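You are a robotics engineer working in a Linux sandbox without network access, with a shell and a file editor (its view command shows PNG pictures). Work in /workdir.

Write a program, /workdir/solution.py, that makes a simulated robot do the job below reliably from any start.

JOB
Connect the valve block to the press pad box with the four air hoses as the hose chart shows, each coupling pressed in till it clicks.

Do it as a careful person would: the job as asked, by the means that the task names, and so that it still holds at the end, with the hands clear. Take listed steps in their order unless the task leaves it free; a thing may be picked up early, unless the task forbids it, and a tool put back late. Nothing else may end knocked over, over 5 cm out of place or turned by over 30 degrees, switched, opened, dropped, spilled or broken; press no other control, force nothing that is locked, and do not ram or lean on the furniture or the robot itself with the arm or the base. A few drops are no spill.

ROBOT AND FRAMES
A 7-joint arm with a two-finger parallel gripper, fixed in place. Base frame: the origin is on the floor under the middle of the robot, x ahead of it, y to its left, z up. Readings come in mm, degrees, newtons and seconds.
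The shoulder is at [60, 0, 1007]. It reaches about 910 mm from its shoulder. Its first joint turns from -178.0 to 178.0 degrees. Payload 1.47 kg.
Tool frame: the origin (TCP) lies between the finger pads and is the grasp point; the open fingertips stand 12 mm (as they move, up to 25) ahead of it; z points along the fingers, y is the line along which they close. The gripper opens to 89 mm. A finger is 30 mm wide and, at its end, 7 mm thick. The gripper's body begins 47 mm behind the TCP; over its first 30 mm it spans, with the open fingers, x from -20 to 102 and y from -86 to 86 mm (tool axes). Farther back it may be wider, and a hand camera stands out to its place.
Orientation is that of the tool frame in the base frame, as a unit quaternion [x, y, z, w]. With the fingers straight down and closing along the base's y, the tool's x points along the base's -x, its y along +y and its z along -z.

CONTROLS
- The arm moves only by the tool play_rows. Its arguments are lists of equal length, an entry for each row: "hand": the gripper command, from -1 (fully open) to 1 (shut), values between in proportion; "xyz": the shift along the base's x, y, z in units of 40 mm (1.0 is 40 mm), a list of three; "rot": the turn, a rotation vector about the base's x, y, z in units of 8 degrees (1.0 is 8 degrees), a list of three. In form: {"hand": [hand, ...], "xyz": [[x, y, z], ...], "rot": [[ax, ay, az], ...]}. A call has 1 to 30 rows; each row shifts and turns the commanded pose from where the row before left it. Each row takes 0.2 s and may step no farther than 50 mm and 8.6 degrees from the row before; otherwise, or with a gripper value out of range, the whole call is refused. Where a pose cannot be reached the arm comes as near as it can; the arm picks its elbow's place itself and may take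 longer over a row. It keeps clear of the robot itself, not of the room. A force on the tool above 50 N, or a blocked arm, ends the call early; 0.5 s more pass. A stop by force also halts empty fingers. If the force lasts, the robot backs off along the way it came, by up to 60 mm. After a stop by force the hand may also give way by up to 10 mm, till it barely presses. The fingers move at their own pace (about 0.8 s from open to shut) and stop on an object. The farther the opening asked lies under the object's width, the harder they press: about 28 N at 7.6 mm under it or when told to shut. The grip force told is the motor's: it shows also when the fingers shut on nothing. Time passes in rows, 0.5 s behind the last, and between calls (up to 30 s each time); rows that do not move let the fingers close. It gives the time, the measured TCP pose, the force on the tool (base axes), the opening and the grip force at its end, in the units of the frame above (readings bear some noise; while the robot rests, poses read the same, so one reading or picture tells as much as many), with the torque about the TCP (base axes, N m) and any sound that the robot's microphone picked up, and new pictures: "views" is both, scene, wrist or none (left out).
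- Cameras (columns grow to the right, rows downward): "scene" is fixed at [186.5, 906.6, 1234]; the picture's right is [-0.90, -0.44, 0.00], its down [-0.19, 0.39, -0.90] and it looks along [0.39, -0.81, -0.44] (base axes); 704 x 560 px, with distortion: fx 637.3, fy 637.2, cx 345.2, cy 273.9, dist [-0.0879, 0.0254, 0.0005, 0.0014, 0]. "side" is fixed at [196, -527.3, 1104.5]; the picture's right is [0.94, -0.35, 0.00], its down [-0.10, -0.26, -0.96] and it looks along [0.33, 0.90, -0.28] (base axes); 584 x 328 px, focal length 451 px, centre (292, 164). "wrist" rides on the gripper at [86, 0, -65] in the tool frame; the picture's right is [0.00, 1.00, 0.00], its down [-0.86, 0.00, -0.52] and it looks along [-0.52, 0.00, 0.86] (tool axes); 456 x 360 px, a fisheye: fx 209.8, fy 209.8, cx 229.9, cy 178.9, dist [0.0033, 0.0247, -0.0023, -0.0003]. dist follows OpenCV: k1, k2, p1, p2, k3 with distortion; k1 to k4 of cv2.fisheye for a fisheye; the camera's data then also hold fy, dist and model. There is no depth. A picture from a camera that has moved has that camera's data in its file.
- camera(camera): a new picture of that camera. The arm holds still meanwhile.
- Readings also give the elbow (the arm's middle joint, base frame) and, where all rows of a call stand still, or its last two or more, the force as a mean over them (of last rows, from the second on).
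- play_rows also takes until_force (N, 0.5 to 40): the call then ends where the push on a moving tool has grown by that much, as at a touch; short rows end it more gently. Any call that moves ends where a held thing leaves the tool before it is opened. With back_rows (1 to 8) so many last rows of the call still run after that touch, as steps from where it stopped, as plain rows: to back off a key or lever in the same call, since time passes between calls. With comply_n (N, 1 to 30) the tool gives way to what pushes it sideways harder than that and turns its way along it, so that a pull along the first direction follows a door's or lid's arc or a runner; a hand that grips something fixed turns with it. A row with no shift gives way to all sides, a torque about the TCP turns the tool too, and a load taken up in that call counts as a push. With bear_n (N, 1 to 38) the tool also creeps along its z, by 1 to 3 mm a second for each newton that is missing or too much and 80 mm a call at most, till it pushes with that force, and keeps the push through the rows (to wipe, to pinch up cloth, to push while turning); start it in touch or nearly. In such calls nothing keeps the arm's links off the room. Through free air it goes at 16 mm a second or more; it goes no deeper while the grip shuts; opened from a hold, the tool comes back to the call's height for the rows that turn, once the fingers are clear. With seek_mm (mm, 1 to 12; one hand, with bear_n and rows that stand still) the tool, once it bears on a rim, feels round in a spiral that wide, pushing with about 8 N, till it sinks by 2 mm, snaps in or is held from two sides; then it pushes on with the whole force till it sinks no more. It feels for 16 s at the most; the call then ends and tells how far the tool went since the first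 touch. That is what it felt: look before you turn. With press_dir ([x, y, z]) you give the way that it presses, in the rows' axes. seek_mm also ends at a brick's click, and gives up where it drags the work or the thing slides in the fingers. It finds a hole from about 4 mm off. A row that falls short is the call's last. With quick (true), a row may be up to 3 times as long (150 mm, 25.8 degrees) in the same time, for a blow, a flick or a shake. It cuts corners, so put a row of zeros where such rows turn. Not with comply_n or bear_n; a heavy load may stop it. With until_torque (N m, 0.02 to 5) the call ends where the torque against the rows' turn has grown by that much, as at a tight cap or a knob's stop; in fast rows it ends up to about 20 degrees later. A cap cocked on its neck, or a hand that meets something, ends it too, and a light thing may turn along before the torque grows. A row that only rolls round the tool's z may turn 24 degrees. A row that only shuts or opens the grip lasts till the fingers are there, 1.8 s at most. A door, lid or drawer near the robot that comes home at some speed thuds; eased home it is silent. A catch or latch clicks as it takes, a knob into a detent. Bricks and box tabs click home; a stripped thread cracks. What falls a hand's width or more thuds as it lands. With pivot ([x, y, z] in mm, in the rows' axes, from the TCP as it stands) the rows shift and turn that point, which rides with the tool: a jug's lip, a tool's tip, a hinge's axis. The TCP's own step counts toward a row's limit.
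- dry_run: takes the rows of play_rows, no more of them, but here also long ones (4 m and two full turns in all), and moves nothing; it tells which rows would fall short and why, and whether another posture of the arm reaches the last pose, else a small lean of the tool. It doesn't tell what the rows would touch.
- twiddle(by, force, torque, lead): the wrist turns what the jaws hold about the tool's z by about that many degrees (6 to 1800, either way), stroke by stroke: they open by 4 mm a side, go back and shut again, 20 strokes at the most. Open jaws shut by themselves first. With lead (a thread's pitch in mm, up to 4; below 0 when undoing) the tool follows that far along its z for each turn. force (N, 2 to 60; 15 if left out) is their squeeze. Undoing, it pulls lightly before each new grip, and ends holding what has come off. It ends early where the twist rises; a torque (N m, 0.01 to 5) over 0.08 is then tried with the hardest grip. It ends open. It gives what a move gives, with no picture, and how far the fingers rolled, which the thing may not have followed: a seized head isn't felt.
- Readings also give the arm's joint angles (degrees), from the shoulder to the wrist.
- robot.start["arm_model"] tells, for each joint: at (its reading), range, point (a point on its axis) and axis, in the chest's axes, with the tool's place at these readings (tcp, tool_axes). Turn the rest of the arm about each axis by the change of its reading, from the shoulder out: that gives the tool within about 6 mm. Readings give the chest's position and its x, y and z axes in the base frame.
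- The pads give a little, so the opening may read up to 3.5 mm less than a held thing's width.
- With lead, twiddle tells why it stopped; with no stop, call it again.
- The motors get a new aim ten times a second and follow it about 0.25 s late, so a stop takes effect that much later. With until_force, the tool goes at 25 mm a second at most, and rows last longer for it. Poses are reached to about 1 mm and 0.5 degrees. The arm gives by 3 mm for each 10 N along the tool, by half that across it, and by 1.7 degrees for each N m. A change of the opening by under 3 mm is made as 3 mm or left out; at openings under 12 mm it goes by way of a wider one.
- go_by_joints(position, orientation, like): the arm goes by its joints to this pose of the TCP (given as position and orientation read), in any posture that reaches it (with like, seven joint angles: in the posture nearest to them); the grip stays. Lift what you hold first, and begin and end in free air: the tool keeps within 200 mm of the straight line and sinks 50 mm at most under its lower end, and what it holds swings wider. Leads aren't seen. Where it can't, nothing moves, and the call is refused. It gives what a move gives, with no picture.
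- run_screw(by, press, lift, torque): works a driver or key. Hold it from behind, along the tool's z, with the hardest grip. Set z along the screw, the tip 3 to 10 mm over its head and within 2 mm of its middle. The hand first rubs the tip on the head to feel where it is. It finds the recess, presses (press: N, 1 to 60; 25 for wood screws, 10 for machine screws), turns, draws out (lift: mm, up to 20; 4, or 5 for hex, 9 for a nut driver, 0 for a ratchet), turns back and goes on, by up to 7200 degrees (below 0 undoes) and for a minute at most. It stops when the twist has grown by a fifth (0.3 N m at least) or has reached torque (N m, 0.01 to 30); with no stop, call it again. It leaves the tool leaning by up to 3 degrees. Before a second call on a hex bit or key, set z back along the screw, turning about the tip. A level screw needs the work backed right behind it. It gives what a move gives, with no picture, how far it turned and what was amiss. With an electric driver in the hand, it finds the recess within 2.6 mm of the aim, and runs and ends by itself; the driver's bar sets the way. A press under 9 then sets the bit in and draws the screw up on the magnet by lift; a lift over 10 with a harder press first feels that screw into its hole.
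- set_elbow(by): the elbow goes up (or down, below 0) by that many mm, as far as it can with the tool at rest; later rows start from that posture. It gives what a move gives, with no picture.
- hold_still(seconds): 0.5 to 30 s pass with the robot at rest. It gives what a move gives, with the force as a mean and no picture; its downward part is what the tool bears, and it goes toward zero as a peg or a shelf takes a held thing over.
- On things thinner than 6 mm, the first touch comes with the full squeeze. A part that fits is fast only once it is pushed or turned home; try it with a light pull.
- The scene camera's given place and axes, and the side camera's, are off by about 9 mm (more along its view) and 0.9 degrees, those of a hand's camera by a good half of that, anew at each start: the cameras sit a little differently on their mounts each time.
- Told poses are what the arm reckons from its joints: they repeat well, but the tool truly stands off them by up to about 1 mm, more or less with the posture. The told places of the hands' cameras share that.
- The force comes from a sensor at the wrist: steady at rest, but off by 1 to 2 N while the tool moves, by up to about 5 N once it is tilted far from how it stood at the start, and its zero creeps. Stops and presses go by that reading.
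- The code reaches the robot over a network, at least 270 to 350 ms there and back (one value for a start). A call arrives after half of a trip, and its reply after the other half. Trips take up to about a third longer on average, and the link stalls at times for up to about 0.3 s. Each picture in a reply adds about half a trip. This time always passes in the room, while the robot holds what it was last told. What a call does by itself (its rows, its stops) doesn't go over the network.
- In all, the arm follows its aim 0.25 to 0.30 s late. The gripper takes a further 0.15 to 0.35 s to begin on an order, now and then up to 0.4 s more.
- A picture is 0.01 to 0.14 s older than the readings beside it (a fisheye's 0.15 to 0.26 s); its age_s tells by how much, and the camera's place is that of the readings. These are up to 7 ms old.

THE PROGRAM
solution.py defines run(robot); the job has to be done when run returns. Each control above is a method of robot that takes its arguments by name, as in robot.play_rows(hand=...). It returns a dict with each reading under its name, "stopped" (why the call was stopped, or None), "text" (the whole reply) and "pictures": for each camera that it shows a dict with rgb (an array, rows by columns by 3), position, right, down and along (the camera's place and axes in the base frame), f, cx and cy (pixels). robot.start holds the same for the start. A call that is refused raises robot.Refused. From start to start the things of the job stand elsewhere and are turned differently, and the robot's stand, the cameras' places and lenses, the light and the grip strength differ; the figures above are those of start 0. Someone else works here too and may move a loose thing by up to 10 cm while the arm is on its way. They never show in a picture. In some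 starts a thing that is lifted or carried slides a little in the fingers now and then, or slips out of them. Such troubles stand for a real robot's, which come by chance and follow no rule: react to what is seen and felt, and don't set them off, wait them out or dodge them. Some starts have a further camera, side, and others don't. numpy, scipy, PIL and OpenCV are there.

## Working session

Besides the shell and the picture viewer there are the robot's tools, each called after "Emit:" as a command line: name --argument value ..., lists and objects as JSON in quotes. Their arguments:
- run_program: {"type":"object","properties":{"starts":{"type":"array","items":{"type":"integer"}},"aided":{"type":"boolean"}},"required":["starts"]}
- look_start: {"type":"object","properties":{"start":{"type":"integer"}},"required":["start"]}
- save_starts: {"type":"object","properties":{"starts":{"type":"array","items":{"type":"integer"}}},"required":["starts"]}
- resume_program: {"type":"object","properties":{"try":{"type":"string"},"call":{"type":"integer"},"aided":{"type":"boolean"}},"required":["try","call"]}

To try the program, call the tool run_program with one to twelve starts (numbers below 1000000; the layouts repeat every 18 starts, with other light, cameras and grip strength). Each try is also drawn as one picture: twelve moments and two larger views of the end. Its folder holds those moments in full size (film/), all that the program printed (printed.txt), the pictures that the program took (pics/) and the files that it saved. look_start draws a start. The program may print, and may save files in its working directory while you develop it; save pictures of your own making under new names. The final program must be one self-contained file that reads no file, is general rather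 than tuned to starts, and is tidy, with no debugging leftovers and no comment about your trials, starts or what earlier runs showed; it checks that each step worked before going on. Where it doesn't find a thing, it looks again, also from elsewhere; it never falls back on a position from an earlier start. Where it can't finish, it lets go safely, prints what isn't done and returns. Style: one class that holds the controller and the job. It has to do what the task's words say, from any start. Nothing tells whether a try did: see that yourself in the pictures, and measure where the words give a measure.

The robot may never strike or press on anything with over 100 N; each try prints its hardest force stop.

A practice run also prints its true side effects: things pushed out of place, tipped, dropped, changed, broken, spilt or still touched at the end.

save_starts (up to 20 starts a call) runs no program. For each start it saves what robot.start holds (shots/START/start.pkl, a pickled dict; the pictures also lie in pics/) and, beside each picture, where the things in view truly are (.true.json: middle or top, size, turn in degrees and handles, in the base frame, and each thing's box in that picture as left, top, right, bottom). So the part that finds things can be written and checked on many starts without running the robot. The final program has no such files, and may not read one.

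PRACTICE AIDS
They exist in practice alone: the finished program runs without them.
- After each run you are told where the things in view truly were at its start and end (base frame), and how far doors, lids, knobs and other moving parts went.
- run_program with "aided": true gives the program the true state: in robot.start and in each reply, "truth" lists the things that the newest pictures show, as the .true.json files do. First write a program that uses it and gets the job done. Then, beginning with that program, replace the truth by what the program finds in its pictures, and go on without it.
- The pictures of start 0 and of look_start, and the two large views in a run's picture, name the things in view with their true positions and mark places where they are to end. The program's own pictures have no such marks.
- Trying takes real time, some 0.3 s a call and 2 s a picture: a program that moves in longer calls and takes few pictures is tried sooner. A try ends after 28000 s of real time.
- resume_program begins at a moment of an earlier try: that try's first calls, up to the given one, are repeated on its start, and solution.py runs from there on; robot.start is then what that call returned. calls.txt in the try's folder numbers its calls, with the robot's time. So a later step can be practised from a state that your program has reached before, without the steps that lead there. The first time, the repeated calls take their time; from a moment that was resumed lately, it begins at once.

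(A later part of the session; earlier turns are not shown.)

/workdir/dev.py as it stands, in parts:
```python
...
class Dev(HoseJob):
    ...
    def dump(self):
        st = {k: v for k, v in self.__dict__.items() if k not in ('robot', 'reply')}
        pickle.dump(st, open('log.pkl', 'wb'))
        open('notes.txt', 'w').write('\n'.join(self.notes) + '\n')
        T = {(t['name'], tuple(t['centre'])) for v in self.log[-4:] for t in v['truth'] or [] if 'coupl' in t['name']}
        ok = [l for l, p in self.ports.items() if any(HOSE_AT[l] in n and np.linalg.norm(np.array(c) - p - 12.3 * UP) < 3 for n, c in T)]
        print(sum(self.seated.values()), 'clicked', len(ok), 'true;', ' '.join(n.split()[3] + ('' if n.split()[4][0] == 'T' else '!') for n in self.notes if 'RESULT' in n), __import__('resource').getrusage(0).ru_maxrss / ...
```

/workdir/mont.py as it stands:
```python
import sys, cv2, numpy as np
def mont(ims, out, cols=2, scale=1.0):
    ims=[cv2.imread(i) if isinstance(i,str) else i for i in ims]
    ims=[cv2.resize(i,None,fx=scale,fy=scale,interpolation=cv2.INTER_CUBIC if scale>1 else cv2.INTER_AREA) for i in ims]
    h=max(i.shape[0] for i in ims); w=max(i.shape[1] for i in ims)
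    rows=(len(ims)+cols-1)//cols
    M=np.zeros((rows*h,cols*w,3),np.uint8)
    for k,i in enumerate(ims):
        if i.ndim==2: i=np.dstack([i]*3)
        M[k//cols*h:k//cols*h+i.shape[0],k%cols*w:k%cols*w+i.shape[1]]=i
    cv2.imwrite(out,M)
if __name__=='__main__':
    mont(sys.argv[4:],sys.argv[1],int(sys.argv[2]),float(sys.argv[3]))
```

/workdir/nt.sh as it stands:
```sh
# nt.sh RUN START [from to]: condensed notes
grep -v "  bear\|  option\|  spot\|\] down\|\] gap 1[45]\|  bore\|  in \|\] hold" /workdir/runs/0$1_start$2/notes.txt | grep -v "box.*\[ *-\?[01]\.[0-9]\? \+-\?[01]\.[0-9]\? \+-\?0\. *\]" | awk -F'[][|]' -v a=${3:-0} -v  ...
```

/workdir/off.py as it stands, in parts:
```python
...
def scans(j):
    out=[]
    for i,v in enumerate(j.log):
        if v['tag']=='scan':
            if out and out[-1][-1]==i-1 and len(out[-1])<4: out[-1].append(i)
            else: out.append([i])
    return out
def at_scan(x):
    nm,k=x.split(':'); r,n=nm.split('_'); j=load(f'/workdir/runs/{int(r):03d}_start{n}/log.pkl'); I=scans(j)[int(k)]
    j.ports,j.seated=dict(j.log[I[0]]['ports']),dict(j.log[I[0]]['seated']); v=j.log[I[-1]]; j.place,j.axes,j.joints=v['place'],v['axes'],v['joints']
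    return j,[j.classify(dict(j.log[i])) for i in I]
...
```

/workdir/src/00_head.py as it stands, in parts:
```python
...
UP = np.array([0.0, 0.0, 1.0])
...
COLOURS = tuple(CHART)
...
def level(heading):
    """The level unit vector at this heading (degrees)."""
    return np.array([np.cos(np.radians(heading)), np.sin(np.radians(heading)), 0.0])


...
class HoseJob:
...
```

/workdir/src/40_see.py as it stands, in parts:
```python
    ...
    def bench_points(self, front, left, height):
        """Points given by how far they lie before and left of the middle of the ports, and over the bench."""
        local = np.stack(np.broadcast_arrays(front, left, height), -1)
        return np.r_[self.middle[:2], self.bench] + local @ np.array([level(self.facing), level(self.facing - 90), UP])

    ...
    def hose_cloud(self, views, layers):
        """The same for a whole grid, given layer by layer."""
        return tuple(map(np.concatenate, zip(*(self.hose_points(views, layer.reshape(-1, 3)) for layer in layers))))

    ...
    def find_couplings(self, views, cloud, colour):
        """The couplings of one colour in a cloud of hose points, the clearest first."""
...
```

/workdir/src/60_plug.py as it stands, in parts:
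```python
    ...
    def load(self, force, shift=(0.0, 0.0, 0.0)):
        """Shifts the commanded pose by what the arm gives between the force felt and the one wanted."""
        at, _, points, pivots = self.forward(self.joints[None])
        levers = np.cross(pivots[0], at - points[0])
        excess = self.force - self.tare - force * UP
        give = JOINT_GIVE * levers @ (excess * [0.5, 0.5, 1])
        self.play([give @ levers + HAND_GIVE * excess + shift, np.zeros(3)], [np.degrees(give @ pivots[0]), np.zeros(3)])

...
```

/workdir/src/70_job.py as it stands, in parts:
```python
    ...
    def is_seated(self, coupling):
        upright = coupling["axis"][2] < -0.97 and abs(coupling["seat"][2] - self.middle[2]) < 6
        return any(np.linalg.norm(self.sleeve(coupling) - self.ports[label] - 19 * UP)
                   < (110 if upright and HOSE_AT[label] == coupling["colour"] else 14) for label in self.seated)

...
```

View /workdir/v/a.png

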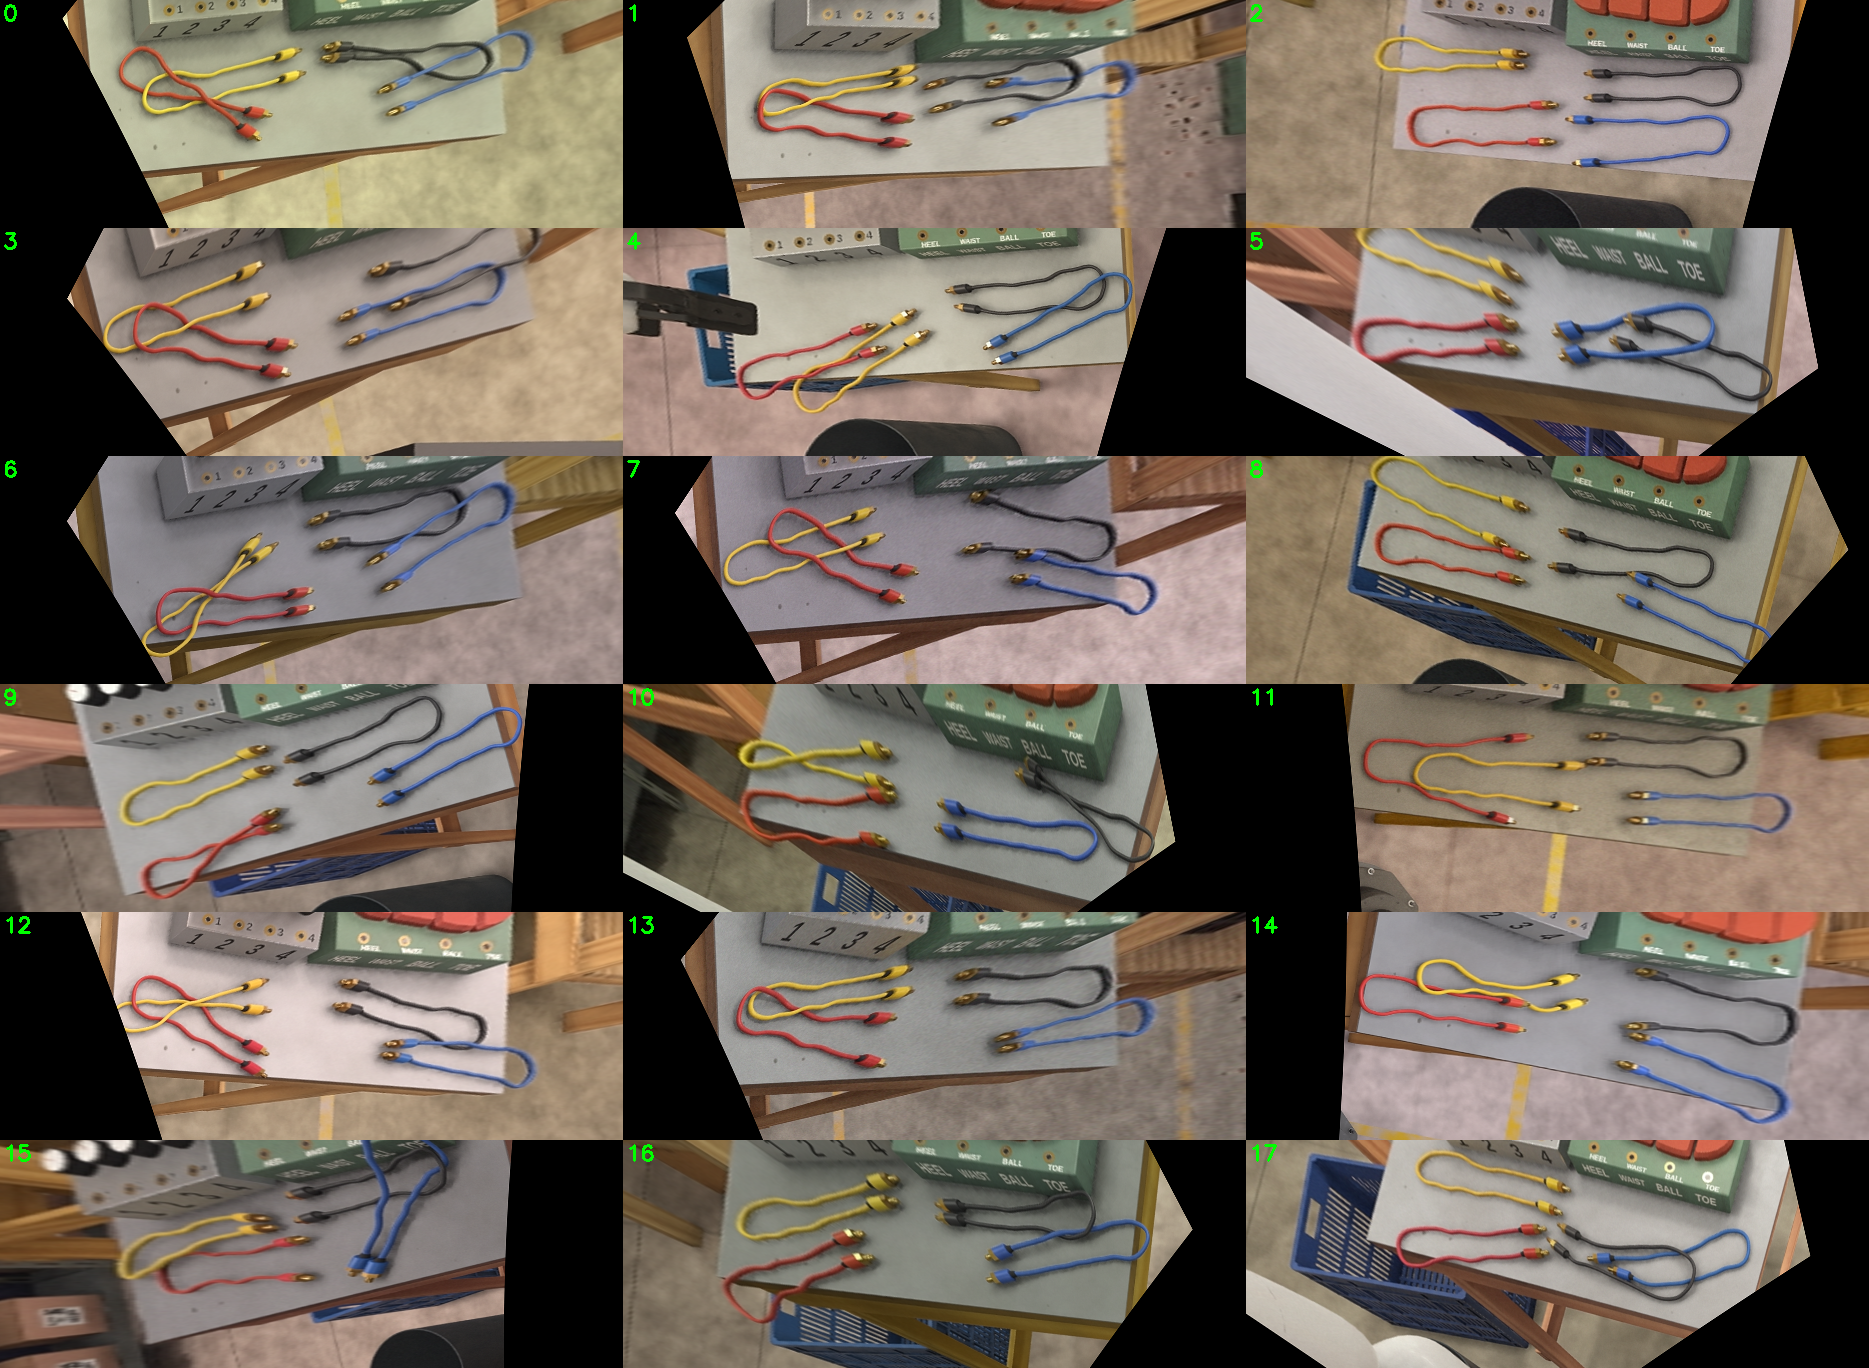

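```bash
cd /workdir && ls runs/016_start3 runs/016_start3/film; ls runs | tail -30; sh nt.sh 16 3; echo; sh nt.sh 16 9
```

```text
runs/016_start3:
calls.txt
film
film.png
log.pkl
notes.txt
pics
printed.txt
solution.py

runs/016_start3/film:
00_0s.png
01_81s.png
02_150s.png
03_310s.png
04_475s.png
05_730s.png
06_875s.png
07_1185s.png
08_1432s.png
09_1786s.png
10_1935s.png
11_2087s.png
014_start12
014_start14
014_start2
014_start3
014_start4
014_start5
014_start6
014_start7
014_start9
015_start0
015_start1
015_start10
015_start12
015_start14
015_start2
015_start3
015_start4
015_start5
015_start6
015_start7
015_start9
016_start0
016_start1
016_start10
016_start2
016_start3
016_start4
016_start6
016_start7
016_start9
[74|11] #0; pick yellow 0.86 [51 64 8.2] [ 0.3 -0.9 0. ] 158 0 6.7 0.6 1.2 24 0.0; =yellow TOE True
[264|22] #1; [311|26] #2; gap 0.0; =yellow tug False
[397|30] #3; [444|34] #4; gap 0.0; =yellow tug False
[533|38] #5; [581|42] #6; wiggled [-1.6 0.5 9.9]; gap 4.9; =yellow tug True
[681|46] #7; wiggled [-1.4 1.3 13]; gap 4.3; [730|46] #8; HB [100 -94 38] [ 0.2 -0.1 2.1] F; =yellow tug True
[783|50] #9; pick yellow 0.85 [ 161 -109 13] [-0.9 -0.3 -0.3] 158 -8 11 0.0 34 20 0.5; =yellow 3 True
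[953|60] #10; pick black 0.79 [ 95 -132 8.3] [-0.1 1. 0. ] 158 0 6.7 1.1 0.0 28 0.0; =black 4 True
[1119|70] #11; pick black 0.74 [ 164 -129 12] [-0.9 -0.4 -0.2] 158 0 11 0.1 24 20 1.1; =black BALL True
[1280|80] #12; pick blue 0.77 [161 -64 8.2] [-0.3 0.9 0. ] 158 0 6.7 0.6 1.7 24 1.0; =blue 2 True
[1433|90] #13; pick blue 0.74 [188 5.5 7.2] [-0.9 -0.4 -0.1] 158 0 11 0.1 4.2 28 4.6; =blue HEEL True
[1588|100] #14; gap 8.1; =red tug True
[1689|104] #15; gap 8.4; =red tug True
[1787|108] #16; pick red 0.8 [134 115 7.1] [-0.9 0.2 -0.2] 158 345 8.5 0.1 1.8 28 0.0; =red 1 True
[1931|118] #17; pick red 0.8 [133 -39 7.7] [-0.7 -0.6 -0.4] 158 8 11 0.1 0.0 28 0.0; =red WAIST True
[2083|128] #18; 
[70|10] #0; pick yellow 0.89 [65 37 8. ] [ 0.3 -0.9 0. ] 158 0 6.7 0.8 0.0 28 1.6; refused [ 38 17 -35 114 12 52 -7.7]; refused [ 6.9 12 -1.9 113 0.5 54 -0.1]; refused [-15 11 17 150 -9.2 -24 -0.7]; refused [ 38 17 -35 114 12 52 -7.8]; =yellow TOE True
[251|20] #1; pick yellow 0.89 [82 95 7. ] [-0.7 0.7 -0.3] 158 330 8.5 0.5 4.2 28 -4.8; =yellow 3 True
[410|30] #2; pick black 0.76 [ 74 -10 8. ] [-0.3 1. 0. ] 158 0 6.7 0.8 0.0 28 0.0; =black 4 True
[561|40] #3; pick black 0.74 [153 -14 6.6] [-1. 0. -0.2] 158 0 11 0.0 1.3 28 0.0; =black BALL True
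[714|50] #4; pick blue 0.74 [ 164 -146 7.9] [-0.5 0.9 0. ] 158 0 6.7 0.6 0.1 28 0.0; =blue 2 True
[865|60] #5; [910|64] #6; gap 0.0; =blue tug False
[994|68] #7; gap 0.0; =blue tug False
[1082|72] #8; gap 5.1; =blue tug True
[1178|76] #9; pick blue 0.73 [203 -24 7.4] [-0.9 -0.4 -0. ] 158 0 6.7 0.5 0.6 28 0.0; =blue HEEL True
[1328|86] #10; pick red 0.79 [179 41 7.9] [ 0.6 -0.8 0. ] 158 0 6.7 0.8 16 28 6.4; wiggled [ 1.9 -2.6 -1.1]; refused [ 32 10 -11 151 5.7 -25 0.4]; =red WAIST True
[1505|96] #11; pick red 0.83 [ 88 -65 8.3] [-0.7 -0.6 -0.4] 151 15 11 0.7 0.1 28 0.0; =red 1 True
[1656|107] #12; 
```

```bash
cd /workdir && which gcc cc clang g++ tcc; python -c "import numba" ; for r in 014 015 016; do for d in runs/${r}_*; do awk -v d=$d '/RESULT/{c=$3; l=$4; ok=$5; if(l!="tug"&&ok=="True"){n[c]++; if(n[c]==1){want=c; lab=l; pk=lastpick}}} /\] pick/{lastpick=$0} /option/&&want!=""{if($3==want){sub(/.*option/,""); p=pk; sub(/.*pick [a-z]+ [0-9.]+/,"",p); sub(/\].*/,"]",p); print substr(d,7), lab, p, "->", $0; want=""}} /RESULT/&&want!=""&&l!=lab{print substr(d,7), lab, want, "none"; want=""}' $d/notes.txt; done; done | sed -E 's/ +/ /g; s/([0-9]{2})\.[0-9]?/\1/g; s/_start/_/' | sort -k2,2 -s
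```

```text
15_3 1 red none
16_3 1 [134 115 7.1] -> red 0.83 [132 -40 7.] [-0.7 -0.6 -0.5] 0.1
16_4 1 [ 84 -25 7.8] -> red 0.78 [184 177 7.] [-0.9 0.4 -0. ] 2.6
15_0 2 [ 85 -80 7.8] -> blue 0.76 [199 13 6.] [-1. -0.1 -0.3] 0.5 False
15_5 2 [200 -68 7.9] -> blue 0.59 [133 0. 5.] [-0.9 0.3 -0.3] 0.4 False
16_0 2 [ 140 -163 7.4] -> blue 0.63 [ 269 -114 -2.] [-0.8 -0.6 -0.1] None
16_10 2 [160 -40 8.1] -> blue 0.94 [211 1. 8.] [-1. 0.1 -0. ] 0.6
16_2 2 [160 6.5 8.1] -> blue 0.5 [109 354 2.] [ 0.8 -0.6 0.1] None
16_3 2 [161 -64 8.2] -> blue 0.8 [188 5. 8.] [-0.9 -0.4 -0. ] 0.2
16_6 2 [147 -87 7.9] -> blue 0.69 [274 49 -14] [-0.9 -0. -0.4] None
16_7 2 [ 146 -176 7.6] -> blue 0.89 [183 0. 7.] [-1. -0.2 -0. ] 0.6
16_9 2 [ 164 -146 7.9] -> blue 0.62 [283 10 -14] [-0.9 -0.2 -0.4] None
16_6 3 [103 87 11] -> yellow 0.91 [48 26 36] [-0.4 -0.9 -0.1] 14
15_0 4 [ 78 -69 7.6] -> black 0.67 [ 30 143 7.] [-0.1 1. -0. ] None False
15_2 4 [ 73 -16 8.2] -> black 0.86 [148 22 6.] [-0.8 0.5 -0.3] 0.1 False
15_3 4 [ 94 -132 8.3] -> black 0.76 [ 182 -119 8.] [-0.9 -0.4 -0.2] 0.1 False
15_5 4 [ 110 -155 8.2] -> black 0.69 [193 -56 7.] [-0.9 0.2 -0.3] 0.0 False
15_7 4 [133 -81 7.8] -> black 0.81 [130 129 7.] [-0.4 0.9 -0.1] 0.4 True
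16_0 4 [86 43 7.5] -> black 0.59 [27 39 7.] [-0.1 1. -0.3] 2.5
16_1 4 [ 77 -27 7.8] -> black 0.85 [150 3. 5.] [-0.9 0.3 -0.3] 0.6
16_2 4 [ 73 -16 8.1] -> black 0.85 [130 -4. 7.] [-0.9 0.3 -0.4] 0.2
16_3 4 [ 95 -132 8.3] -> black 0.85 [ 164 -130 10] [-0.9 -0.4 -0.2] 0.1
16_4 4 [ 86 -58 8. ] -> black 0.76 [153 -18 7.] [-1. 0.2 -0. ] 1.6
16_6 4 [60 -5.2 8. ] -> black 0.91 [143 19 7.] [-1. 0.3 -0.1] 0.4
16_7 4 [131 -82 7.7] -> black 0.63 [20 84 8.] [-0.2 0.9 -0.5] None
16_9 4 [ 74 -10 8. ] -> black 0.85 [152 -14 7.] [-1. 0. -0.1] 0.1
16_1 HEEL [ 140 -158 7.7] -> blue 0.76 [63 -3. 7.] [-0.3 0.9 -0.3] 1.4
15_0 TOE [64 -8.7 7.8] -> yellow 0.9 [ 203 -107 8.] [-0.8 -0.7 -0. ] 0.5 False
15_2 TOE [ 55 117 8.1] -> yellow 0.89 [ 75 176 7.] [-0.5 0.8 -0.3] 1.2 False
15_3 TOE [51 64 8.2] -> yellow 0.81 [253 -43 8.] [-1. -0. -0.] 0.3 False
15_5 TOE [73 57 8. ] -> yellow 0.79 [142 -40 6.] [-0.8 0.6 -0.2] 0.0 False
15_7 TOE [59 96 7.6] -> yellow 0.94 [150 -0. 5.] [-0.9 0.3 -0.2] 0.1 False
16_0 TOE [64 -8.8 7.8] -> yellow 0.9 [ 143 -142 5.] [-1. -0.1 -0.3] 0.3
16_10 TOE [90 99 8.1] -> yellow 0.94 [ 125 -139 7.] [-0.6 0.8 -0.2] 0.8
16_3 TOE [51 64 8.2] -> yellow 0.69 [281 -48 -10] [-0.9 -0.1 -0.4] None
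16_4 TOE yellow none
16_7 TOE [58 96 7.6] -> yellow 0.93 [129 11 5.] [-0.8 0.5 -0.3] 0.1
16_9 TOE [65 37 8. ] -> yellow 0.89 [81 96 6.] [-0.7 0.7 -0.3] 0.4
15_0 WAIST [111 -29 8.] -> red 0.89 [ 70 -24 15] [-0.9 -0.1 -0.5] 0.2 False
15_2 WAIST [141 50 8.1] -> red 0.84 [209 -3. 5.] [-1. -0. -0.3] 0.0 False
15_5 WAIST [158 47 8. ] -> red 0.8 [196 -16 7.] [-1. 0. -0.] 0.2 False
16_0 WAIST [101 -63 8.1] -> red 0.86 [ 79 -12 8.] [-0.8 0. -0.6] 0.2
16_1 WAIST red none
16_10 WAIST red none
16_2 WAIST [139 49 8.1] -> red 0.65 [276 -7. -19] [-0.9 -0. -0.5] None
16_7 WAIST [137 -68 7.7] -> red 0.92 [144 -37 5.] [-0.9 -0.3 -0.3] 0.0
16_9 WAIST [179 41 7.9] -> red 0.86 [ 88 -65 7.] [-0.7 -0.6 -0.5] 0.7which: no gcc in (/usr/local/sbin:/usr/local/bin:/usr/sbin:/usr/bin:/sbin:/bin)
which: no cc in (/usr/local/sbin:/usr/local/bin:/usr/sbin:/usr/bin:/sbin:/bin)
which: no clang in (/usr/local/sbin:/usr/local/bin:/usr/sbin:/usr/bin:/sbin:/bin)
which: no g++ in (/usr/local/sbin:/usr/local/bin:/usr/sbin:/usr/bin:/sbin:/bin)
which: no tcc in (/usr/local/sbin:/usr/local/bin:/usr/sbin:/usr/bin:/sbin:/bin)
Traceback (most recent call last):
  File "<string>", line 1, in <module>
    import numba
ModuleNotFoundError: No module named 'numba'
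awk: fatal: cannot open file `runs/015_start1/notes.txt' for reading: No such file or directory
awk: fatal: cannot open file `runs/015_start10/notes.txt' for reading: No such file or directory
awk: fatal: cannot open file `runs/015_start12/notes.txt' for reading: No such file or directory
awk: fatal: cannot open file `runs/015_start14/notes.txt' for reading: No such file or directory
awk: fatal: cannot open file `runs/015_start4/notes.txt' for reading: No such file or directory
awk: fatal: cannot open file `runs/015_start6/notes.txt' for reading: No such file or directory
awk: fatal: cannot open file `runs/015_start9/notes.txt' for reading: No such file or directory
```

```bash
cd /workdir && python scenes.py w380 n5 16_3 0 1 10 11 12 13 14 16 17 18 16_9 1 3 5 11 12
```

```text
(no output)
```

View /workdir/v/a.png

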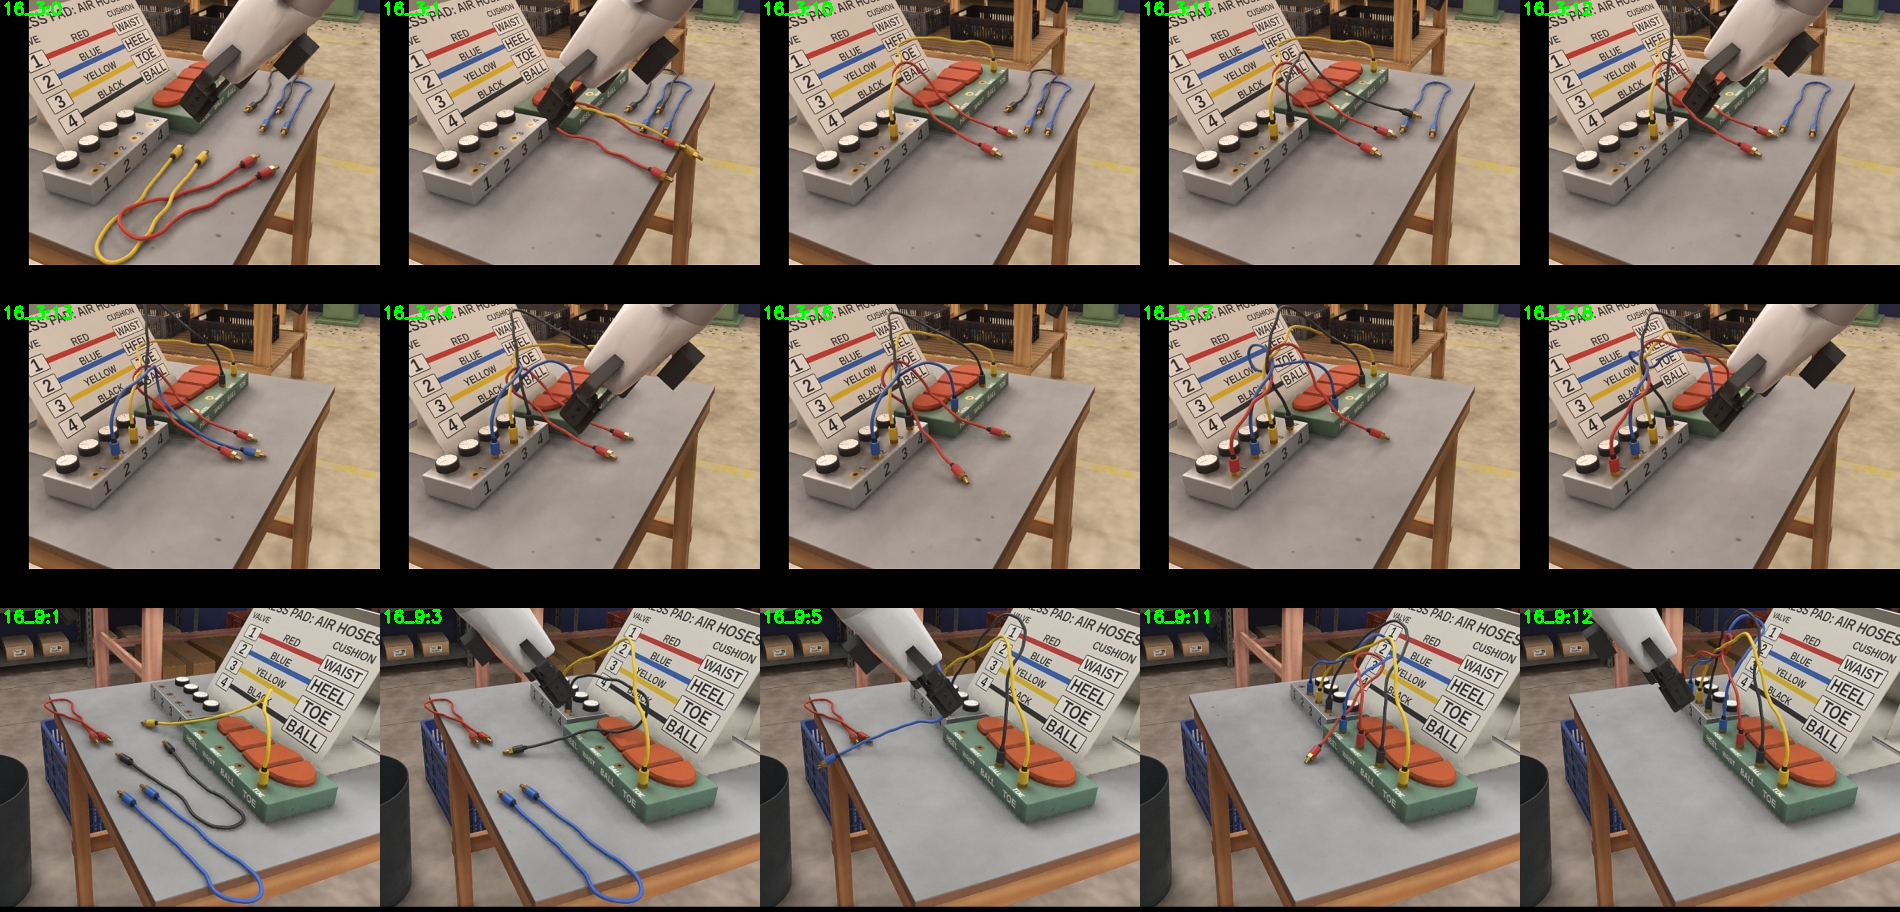

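```bash
cd /workdir && sh nt.sh 16 4 0 1300; echo; sh nt.sh 16 2 0 1500; python scenes.py w380 n5 16_4 0 1 2 3 4 5 6 7 8 9 16_2 0 1 2 3 4
```

```text
[69|10] #0; pick black 0.73 [ 86 -58 8. ] [-0.1 1. 0. ] 158 0 6.7 0.6 0.1 24 0.0; =black 4 True
[223|20] #1; pick black 0.74 [154 -18 7.6] [-1. 0.2 -0. ] 158 0 6.7 1.7 1.7 24 1.1; =black BALL True
[374|30] #2; pick yellow 0.86 [120 21 7.9] [ 0.5 -0.9 0. ] 158 0 6.7 0.7 0.1 28 0.0; =yellow TOE True
[534|40] #3; [582|44] #4; gap 5.1; =yellow tug True
[637|44] #5; HB [ 174 -155 204] [ 1.1 -0.4 -1.5] F; [683|48] #6; pick yellow 0.84 [ 70 -144 8.1] [-0.8 -0.2 -0.6] 158 -8 11 1.2 0.5 28 0.0; =yellow 3 True
[849|58] #7; gap 5.1; =blue tug True
[946|62] #8; pick red 0.71 [38 9.7 7.8] [0.8 0.6 0. ] 140 0 6.7 2.4 35 28 6.4; wiggled [-0.1 0.3 11]; gap 0.0; =red WAIST False
[1053|69] #9; gap 5.1; =red tug True
[1151|73] #10; pick red 0.78 [ 84 -25 7.8] [0.7 0.7 0. ] 158 0 6.7 0.7 9.4 28 -6.4; =red 1 True

[70|10] #0; pick black 0.79 [ 73 -16 8.1] [-0. 1. 0.] 165 0 6.7 1.2 0.0 28 0.0; =black 4 True
[255|22] #1; pick black 0.74 [131 -4.4 7.1] [-0.9 0.3 -0.3] 158 345 11 0.2 1.3 24 -2.1; =black BALL True
[415|32] #2; pick red 0.82 [139 49 8.1] [ 0.1 -1. 0. ] 158 0 6.7 0.6 0.1 28 0.0; refused [-12 6.6 6.1 156 -3.1 -27 0.3]; =red WAIST True
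[582|42] #3; gap 0.0; =red tug False
[679|46] #4; gap 0.0; =red tug False
[767|50] #5; wiggled [-1.2 0.4 7.1]; gap 5.2; =red tug True
[866|54] #6; pick red 0.81 [214 72 6.2] [-0.9 0.3 -0.1] 158 0 8.5 0.2 0.9 28 0.0; =red 1 True
[1018|64] #7; pick blue 0.79 [160 6.5 8.1] [0. 1. 0.] 158 0 6.7 0.6 0.0 28 0.0; =blue 2 True
[1168|74] #8; gap 0.0; =blue tug False
[1257|78] #9; not there 0.2724582797172763; =blue HEEL False
[1339|85] #10; not there 0.25230168174115686; =blue HEEL False
[1424|92] #11; [1469|96] #12; gap 0.0; 
```

View /workdir/v/a.png

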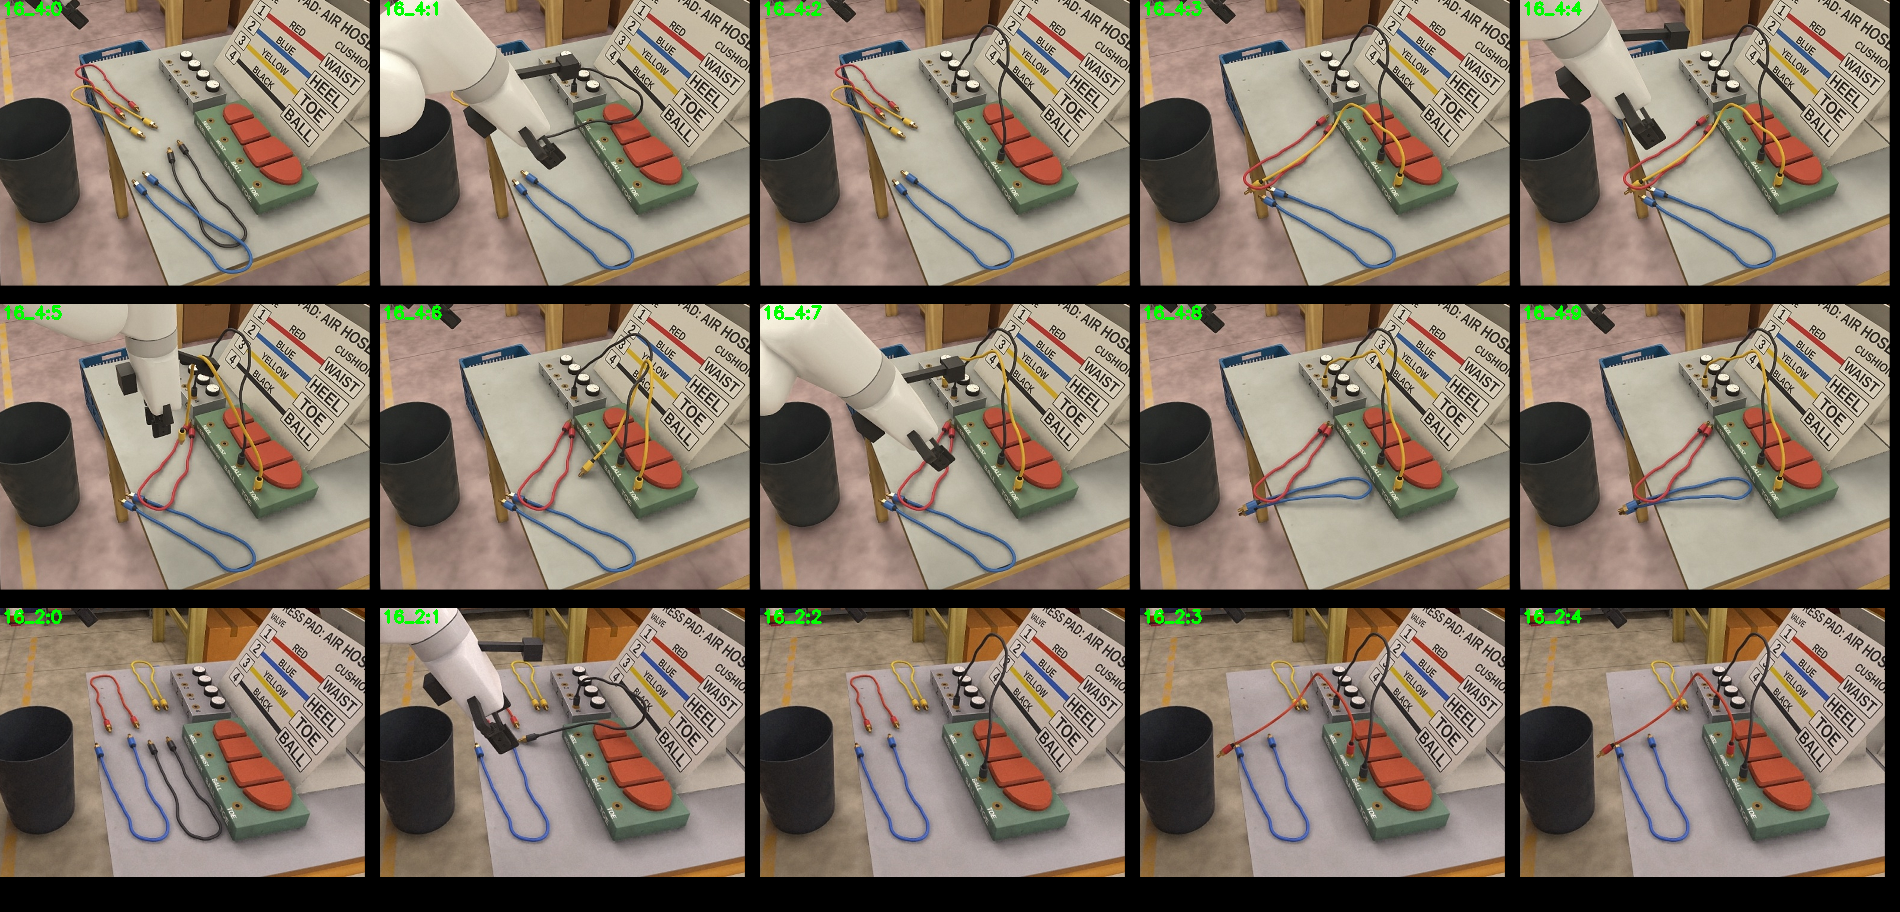

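```bash
cd /workdir && cat > rod.py <<'E'
"""quasi-static hose model; axes: back, left, up from the middle of the port row at bench height"""
import os; os.environ['OMP_NUM_THREADS']='1'; os.environ['OPENBLAS_NUM_THREADS']='1'
import numpy as np, cv2
from scipy.spatial.transform import Rotation as Ro, Slerp
from scipy.linalg import cho_factor, cho_solve
N=20; M=N+2; I3=np.eye(3)
PORT={'1':230,'2':178,'3':126,'4':75,'HEEL':-50,'WAIST':-118,'BALL':-185,'TOE':-252}
def skew(v):
    o=np.zeros(v.shape[:-1]+(3,3)); o[...,0,1]=-v[...,2]; o[...,0,2]=v[...,1]; o[...,1,2]=-v[...,0]; return o-np.swapaxes(o,-1,-2)
def exp(v):
    a=np.linalg.norm(v,axis=-1)[...,None,None]+1e-12; K=skew(v); return I3+np.sin(a)/a*K+(1-np.cos(a))/a**2*(K@K)
def log(R):
    v=np.stack([R[...,2,1]-R[...,1,2],R[...,0,2]-R[...,2,0],R[...,1,0]-R[...,0,1]],-1)/2; s=np.linalg.norm(v,axis=-1)+1e-12
    return v*(np.arctan2(s,(np.trace(R,axis1=-2,axis2=-1)-1)/2)/s)[...,None]
class Hose:
    def __init__(h,seat,head,side,L=516,bend=100,turn=180,z=7.6,wav=0,rng=None):
        """seat of end 0, its pointing heading (deg), side=+1: the U turns left as one goes along from end 0"""
        h.l=np.r_[49,np.full(N,L/N),49]; s=np.r_[0,(np.arange(N)+.5)*L/N,L]
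        a=np.radians(head+180+side*turn*np.clip((s-L/2)/bend+.5,0,1))
        if wav: a[1:]+=rng.normal(0,wav,M-1)
        h.R=exp(a[:,None]*[0,0,1.]); h.x0=np.r_[seat[:2],z]-12*h.R[0,:,0]
        h.rest=np.swapaxes(h.R[:-1],1,2)@h.R[1:]; h.fix={}
    def nodes(h): return h.x0+np.vstack([np.zeros(3),np.cumsum(h.l[:,None]*h.R[:,:,0],0)])
    def end(h,e):
        x=h.nodes(); return (x[0]+12*h.R[0,:,0],-h.R[0,:,0]) if e==0 else (x[-1]-12*h.R[-1,:,0],h.R[-1,:,0])
# contact spheres: weights on nodes
W=[];RAD=[];MS=[]
for a,b in((0,1),(M,M-1)):
    for t,r,m in((3/49,3.2,0),(17/49,7.3,.65),(38/49,7.5,.35)):
        w=np.zeros(M+1); w[a]=1-t; w[b]=t; W.append(w); RAD.append(r); MS.append(-m)
for i in range(1,M-1):
    for t in(.25,.75): w=np.zeros(M+1); w[i]=1-t; w[i+1]=t; W.append(w); RAD.append(3.3); MS.append(.5/N)
W=np.array(W);RAD=np.array(RAD);MS=np.array(MS); TRI=np.tril(np.ones((M+1,M)),-1); SR=np.r_[7.,np.full(N,3.3),7.]
class World:
    def __init__(w,hoses,Lg=230,Wc=300,gj=.7,mu=.8,edge=235,ends=(-400,380),muh=.5):
        w.H=hoses; w.EI=Lg**3; w.gj=gj; w.mu=mu; w.muh=muh; w.m=np.tile(np.where(MS<0,-MS*Wc,MS*516),len(hoses)); w.k=1500.
        w.B=np.array([[(-edge,ends[0],-30),(400,ends[1],0)],[(-19,41,-10),(78,263,37)],[(38,55,0),(74,249,52)],[(-22,-296,-10),(118,-6,37)],[(18,-279,0),(108,-23,50)]],float)
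        w.rad=np.tile(RAD,len(hoses)); w.Nf=None; n=len(hoses)
        s=np.arange(n*M); i,j=np.triu_indices(n*M,1); ok=(i//M!=j//M)|(j-i>2); w.pi,w.pj=i[ok],j[ok]; w.sn=s+s//M; w.sr=np.tile(SR,n); w.WW=np.kron(np.eye(n),W)
    def sdf(w,p):
        q=p[:,None]-np.clip(p[:,None],w.B[:,0]+3,w.B[:,1]-3); d=np.linalg.norm(q,axis=-1)+1e-9; n=q/d[...,None]; n[d<1e-6]=[0,0,1]; d=d-3
        c=np.array([-.94,0,.34]); return np.c_[d,np.where(abs(p[:,1])<300,p@c+.94*120,99)],np.concatenate([n,np.tile(c,(len(p),1,1))],1)
    def nodes(w): return np.vstack([h.nodes() for h in w.H])
    def step(w,its=8,visc=.004):
        n=len(w.H); D=3+3*M; X0=w.nodes(); P0=w.WW@X0
        mid=(X0[w.sn]+X0[w.sn+1])/2; near=np.linalg.norm(mid[w.pi]-mid[w.pj],axis=1)<25+3*(w.sr[w.pi]+w.sr[w.pj]); a,b=w.sn[w.pi[near]],w.sn[w.pj[near]]; rr=w.sr[w.pi[near]]+w.sr[w.pj[near]]
        for it in range(its):
            X=w.nodes(); P=w.WW@X; g=np.zeros(n*D); Hs=np.zeros((n*D,n*D)); J=np.zeros((n*(M+1),3,n*D))
            for k,h in enumerate(w.H):
                o=k*D; S=-skew(h.l[:,None]*h.R[:,:,0]); J[k*(M+1):(k+1)*(M+1),:,o:o+3]=I3
                J[k*(M+1):(k+1)*(M+1),:,o+3:o+D]=(TRI[:,None,:,None]*S.transpose(1,0,2)[None]).reshape(M+1,3,3*M)
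                A=h.R[:-1]@h.rest; e=log(np.swapaxes(A,1,2)@h.R[1:]); A=A@exp(e/2); K=w.EI/h.l[1]*np.array([w.gj,1,1]); t=(A@(K*e)[...,None])[...,0]; KK=(A*K)@np.swapaxes(A,1,2)
                G=np.zeros((M,3)); G[1:]+=t; G[:-1]-=t; HH=np.zeros((M,M,3,3)); i=np.arange(M-1); HH[i,i]+=KK; HH[i+1,i+1]+=KK; HH[i,i+1]-=KK; HH[i+1,i]-=KK
                HH[np.arange(M),np.arange(M)]+=4000*I3
                for e_,(p,R) in h.fix.items():
                    s=0 if e_==0 else M-1; G[s]+=3e7*log(h.R[s]@R.T); HH[s,s]+=3e7*I3; q=k*(M+1)+(0 if e_==0 else M); g+=J[q].T@(3000*(X[q]-p)); Hs+=3000*J[q].T@J[q]
                g[o+3:o+D]+=G.ravel(); Hs[o+3:o+D,o+3:o+D]+=HH.transpose(0,2,1,3).reshape(3*M,3*M)
            d,nn=w.sdf(P); d=d-w.rad[:,None]; ci,cj=np.nonzero(d<2); C=w.WW[ci]; d=d[ci,cj]; nn=nn[ci,cj]; mu=np.full(len(d),w.mu)
            if len(a):
                u,v,r=X[a+1]-X[a],X[b+1]-X[b],X[a]-X[b]; uu,uv,vv,ur,vr=(u*u).sum(1),(u*v).sum(1),(v*v).sum(1),(u*r).sum(1),(v*r).sum(1)
                s=np.clip((uv*vr-vv*ur)/(uu*vv-uv**2+1),0,1); t=np.clip((uv*s+vr)/vv,0,1); s=np.clip((uv*t-ur)/uu,0,1); q=r+s[:,None]*u-t[:,None]*v; dd=np.linalg.norm(q,axis=1)+1e-9; c=np.flatnonzero(dd-rr<2)
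                C2=np.zeros((len(c),len(X))); z=np.arange(len(c)); C2[z,a[c]]+=1-s[c]; C2[z,a[c]+1]+=s[c]; C2[z,b[c]]-=1-t[c]; C2[z,b[c]+1]-=t[c]
                C=np.vstack([C,C2]); d=np.r_[d,(dd-rr)[c]]; nn=np.vstack([nn,q[c]/dd[c,None]]); mu=np.r_[mu,np.full(len(c),w.muh)]
            sm=.25; f=w.k*sm*np.logaddexp(0,-d/sm-4); kk=w.k/(1+np.exp(np.minimum(d/sm+4,50))); kk=np.maximum(kk,np.minimum(w.k,8*f+w.k*.004/(1+np.maximum(d,0))**2))
            u=C@(X-X0); u-=nn*(u*nn).sum(1,keepdims=True); fr=mu*np.minimum(f,1500)/np.maximum(np.linalg.norm(u,axis=1),.15 if it else 1.5); NN=nn[:,:,None]*nn[:,None]
            Kc=kk[:,None,None]*NN+fr[:,None,None]*(I3-NN); vm=visc*w.m; gp=vm[:,None]*(P-P0); gp[:,2]+=w.m
            J2=J.reshape(len(X),-1); gx=w.WW.T@gp+C.T@(fr[:,None]*u-f[:,None]*nn); g+=gx.ravel()@J.reshape(-1,n*D)
            Jc=(C@J2).reshape(-1,3,n*D); Hs+=Jc.reshape(-1,n*D).T@(Kc@Jc).reshape(-1,n*D); Jm=(J*np.sqrt(w.WW.T@(vm+.004*w.m))[:,None,None]).reshape(-1,n*D); Hs+=Jm.T@Jm
            dq=-cho_solve(cho_factor(Hs,check_finite=False),g,check_finite=False); dx=J@dq; mx=abs(dx).max(); sc=min(1,(2.5 if n>1 else 4)/mx)
            for k,h in enumerate(w.H): h.x0=h.x0+sc*dq[k*D:k*D+3]; h.R=exp(sc*dq[k*D+3:(k+1)*D].reshape(M,3))@h.R
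            if it>1 and mx<.15: break
        return abs(w.nodes()-X0).max()
    def settle(w,n=40):
        for _ in range(n):
            if w.step()<.15 or w.nodes()[:,2].min()<-400: break
    def follow(w,k,e,poses,ds=3.,cb=None):
        """poses: (seat place, rotation) of a frame that holds end e of hose k; the first is where it takes hold"""
        h=w.H[k]; p0,R0=poses[0]; lp=R0.T@(h.nodes()[0 if e==0 else M]-p0); lR=R0.T@h.R[0 if e==0 else M-1]
        for (p,R),(q,S) in zip(poses,poses[1:]):
            v=log(S@R.T); c=int(max(np.linalg.norm(q-p)/ds,np.degrees(np.linalg.norm(v))/ds*2))+1
            for t in np.arange(1,c+1)/c:
                T=exp(v*t)@R; h.fix[e]=(p+(q-p)*t+T@lp,T@lR); w.step()
                if cb: cb()
        w.settle()
def draw(Xs,cols,pts=None,k=.45,im=None):
    if im is None:
        im=np.full((int(780*k),int(900*k),3),210,np.uint8)
        for x0,y0,x1,y1 in((-235,-400,130,380),(-19,41,78,263),(-22,-296,118,-6)): cv2.rectangle(im,(int((450-y0)*k),int((440-x0)*k)),(int((450-y1)*k),int((440-x1)*k)),(120,120,120))
    F=lambda X:[np.c_[450-X[:,1],y]*k for y in(440-X[:,0],300-X[:,2])]
    if pts is not None:
        for U in F(pts):
            for u in U: cv2.circle(im,u.astype(int).tolist(),1,(0,160,0),-1)
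    for X,c in zip(Xs,cols):
        for U in F(X):
            U=U.astype(np.int32); cv2.polylines(im,[U],False,c,1,cv2.LINE_AA); cv2.polylines(im,[U[:2],U[-2:]],False,c,3,cv2.LINE_AA)
    return im
E
cat > t23.py <<'E'
# extract first-end carries (hand poses, initial couplings, final cloud) from logs
from off import *
import re
HoseJob.note=lambda *a:None
out=[]
for x in '16_2:0 16_2:2 16_9:0 16_9:2 16_9:4 16_3:6 16_3:8 16_4:0 16_1:0 16_6:0 16_7:0 15_5:0 16_10:0'.split():
    nm,k=x.split(':'); k=int(k)
    j,V=at_scan(x); res=[n.split() for n in j.notes if 'RESULT' in n]; S=scans(j); t0=j.log[S[k][-1]]['t']
    r=next(r for r in res if int(r[0][1:].split('|')[0])>t0); col,lab=r[2],r[3]
    if lab=='tug' or r[4]!='True': print(x,'skip'); continue
    grid=lambda:(j.bench_points(*np.mgrid[-140:330:4, -520:520:4], h) for h in range(3, 290, 4))
    c0=j.hose_cloud(V,grid()); C=j.find_couplings(V,c0,col)[:2]
    j,V=at_scan(f'{nm}:{k+1}'); c1=j.hose_cloud(V,grid()); t1=V[0]['t']; C1=[c for c in j.find_couplings(V,c1,col) if not j.is_seated(c)][:1]
    A=np.array([-level(j.facing),level(j.facing-90),UP]); o=np.r_[j.middle[:2],j.bench]; f=lambda p:(p-o)@A.T
    T=[(f(t[6][0]),A@t[6][1]) for t in j.trace if t0<t[0]<t1 and 13<t[6][4]<17]
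    out.append(dict(name=x,col=col,lab=lab,T=T,C=[(f(c['seat']),A@c['axis']) for c in C],C1=[(f(c['seat']),A@c['axis']) for c in C1],c0=f(c0[0][c0[1]==COLOURS.index(col)]),c1=f(c1[0][c1[1]==COLOURS.index(col)]),port=f(j.ports[lab])))
    print(x,col,lab,len(T),out[-1]['C'][0][0],out[-1]['C'][1][0],out[-1]['C1'][0][0])
pickle.dump(out,open('data/carries.pkl','wb'))
E
time python t23.py
```

```text
16_2:0 black 4 27 [-116.8   -22.6     7.82] [-73.14 -16.2    7.85] [-130.51   -4.27    6.76]
16_2:2 red WAIST 25 [-139.25   50.13    7.97] [-206.14   44.13    7.99] [-277.34   -7.03  -19.41]
16_9:0 yellow TOE 32 [-101.62   36.42    7.69] [-64.89  38.2    7.68] [-80.63  95.62   6.39]
16_9:2 black 4 23 [-73.28 -10.1    7.94] [-174.03  -29.32    7.89] [-152.31  -13.87    7.11]
16_9:4 blue 2 22 [-205.48 -152.04    7.96] [-163.82 -145.54    7.98] [ -0.79 107.91 115.23]
16_3:6 skipTraceback (most recent call last):
  File "/workdir/t23.py", line 17, in <module>
    print(x,col,lab,len(T),out[-1]['C'][0][0],out[-1]['C'][1][0],out[-1]['C1'][0][0])
                                                                 ~~~~~~~~~~~~~^^^
IndexError: list index out of range

real	0m24.089s
user	0m24.015s
sys	0m0.236s
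```

```bash
cd /workdir && sed -i "s/,out\[-1\]\['C1'\]\[0\]\[0\])/,[c[0] for c in out[-1]['C1']])/; s/16_3:6 16_3:8/16_3:9/" t23.py && time python t23.py && cat > t24.py <<'E'
from rod import *
import pickle,sys,time
from mont import mont
from scipy.spatial import cKDTree
D=pickle.load(open('data/carries.pkl','rb'))
def sim(d,L=516,bend=100,**kw):
    C=sorted(d['C'],key=lambda c:np.linalg.norm(c[0]-d['T'][0][0])); (s,a),(s2,a2)=C
    side=np.sign(np.cross(-a,s2-s)[2]); gap=abs(np.cross(a,s2-s)[2]); turn=180+np.degrees((2*bend/np.pi-gap)/250)
    h=Hose(s,np.degrees(np.arctan2(a[1],a[0])),side,L,bend,turn); w=World([h],**kw); w.settle(); X0=h.nodes()
    w.follow(0,0,d['T']); return X0,h.nodes()
if __name__=='__main__':
    kw=eval('dict(%s)'%' '.join(sys.argv[1:])); ims=[]
    for d in D:
        t=time.time(); X0,X=sim(d,**kw); ims.append(draw([X0,X],[(255,0,0),(0,0,255)],np.vstack([d['c1'],d['c0'][d['c0'][:,2]<12]]),k=.4)); print(d['name'],round(time.time()-t,1),X[-1].round(),end='; ')
    mont(ims,'v/a.png',5)
E
python t24.py
```

```text
16_2:0 black 4 27 [-116.8   -22.6     7.82] [-73.14 -16.2    7.85] [array([-130.51,   -4.27,    6.76])]
16_2:2 red WAIST 25 [-139.25   50.13    7.97] [-206.14   44.13    7.99] [array([-277.34,   -7.03,  -19.41])]
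16_9:0 yellow TOE 32 [-101.62   36.42    7.69] [-64.89  38.2    7.68] [array([-80.63,  95.62,   6.39])]
16_9:2 black 4 23 [-73.28 -10.1    7.94] [-174.03  -29.32    7.89] [array([-152.31,  -13.87,    7.11])]
16_9:4 blue 2 22 [-205.48 -152.04    7.96] [-163.82 -145.54    7.98] [array([ -0.79, 107.91, 115.23])]
16_3:9 black 4 27 [ -94.78 -133.32    8.11] [-161.39 -153.59    7.9 ] [array([-163.61, -130.25,   10.64])]
16_4:0 black 4 25 [-85.42 -59.02   7.69] [-116.81  -72.99    7.81] [array([-152.87,  -17.87,    7.31])]
16_1:0 black 4 23 [-119.52  -39.76    7.64] [-76.46 -27.8    7.61] [array([-150.33,    3.3 ,    5.02])]
16_6:0 black 4 29 [-105.97  -17.42    7.76] [-60.67  -6.35   7.78] [array([-142.7 ,   19.41,    7.06])]
16_7:0 yellow TOE 30 [-58.72  98.06   7.69] [-105.61   85.88    7.5 ] [array([-128.6 ,   11.21,    5.14])]
15_5:0 yellow TOE 24 [-73.47  58.8    8.11] [-116.54   66.4     8.08] [array([-141.51,  -40.16,    6.28])]
16_10:0 yellow TOE 25 [-90.66 100.25   7.92] [-146.52   74.43    7.95] [array([-125.34, -138.93,    7.15])]
16_2:0 0.4 [ 6. 13. -1.]; 16_2:2 0.3 [-46. -41.  -1.]; 16_9:0 0.6 [ -35. -180.   -1.]; 16_9:2 0.3 [-38. -18.  -1.]; 16_9:4 0.4 [-30. 114.   4.]; 16_3:9 0.3 [-40.  -7.  -0.]; 16_4:0 0.3 [ 6. 15. -1.]; 16_1:0 0.3 [-24.  18.  -1.]; 16_6:0 0.3 [-30.   9.  -0.]; 16_7:0 0.4 [ -34. -172.   -1.]; 15_5:0 0.4 [ -33. -195.   -0.]; 16_10:0 0.4 [ -36. -181.   -1.]; 
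real	0m47.796s
user	0m47.647s
sys	0m0.351s
```

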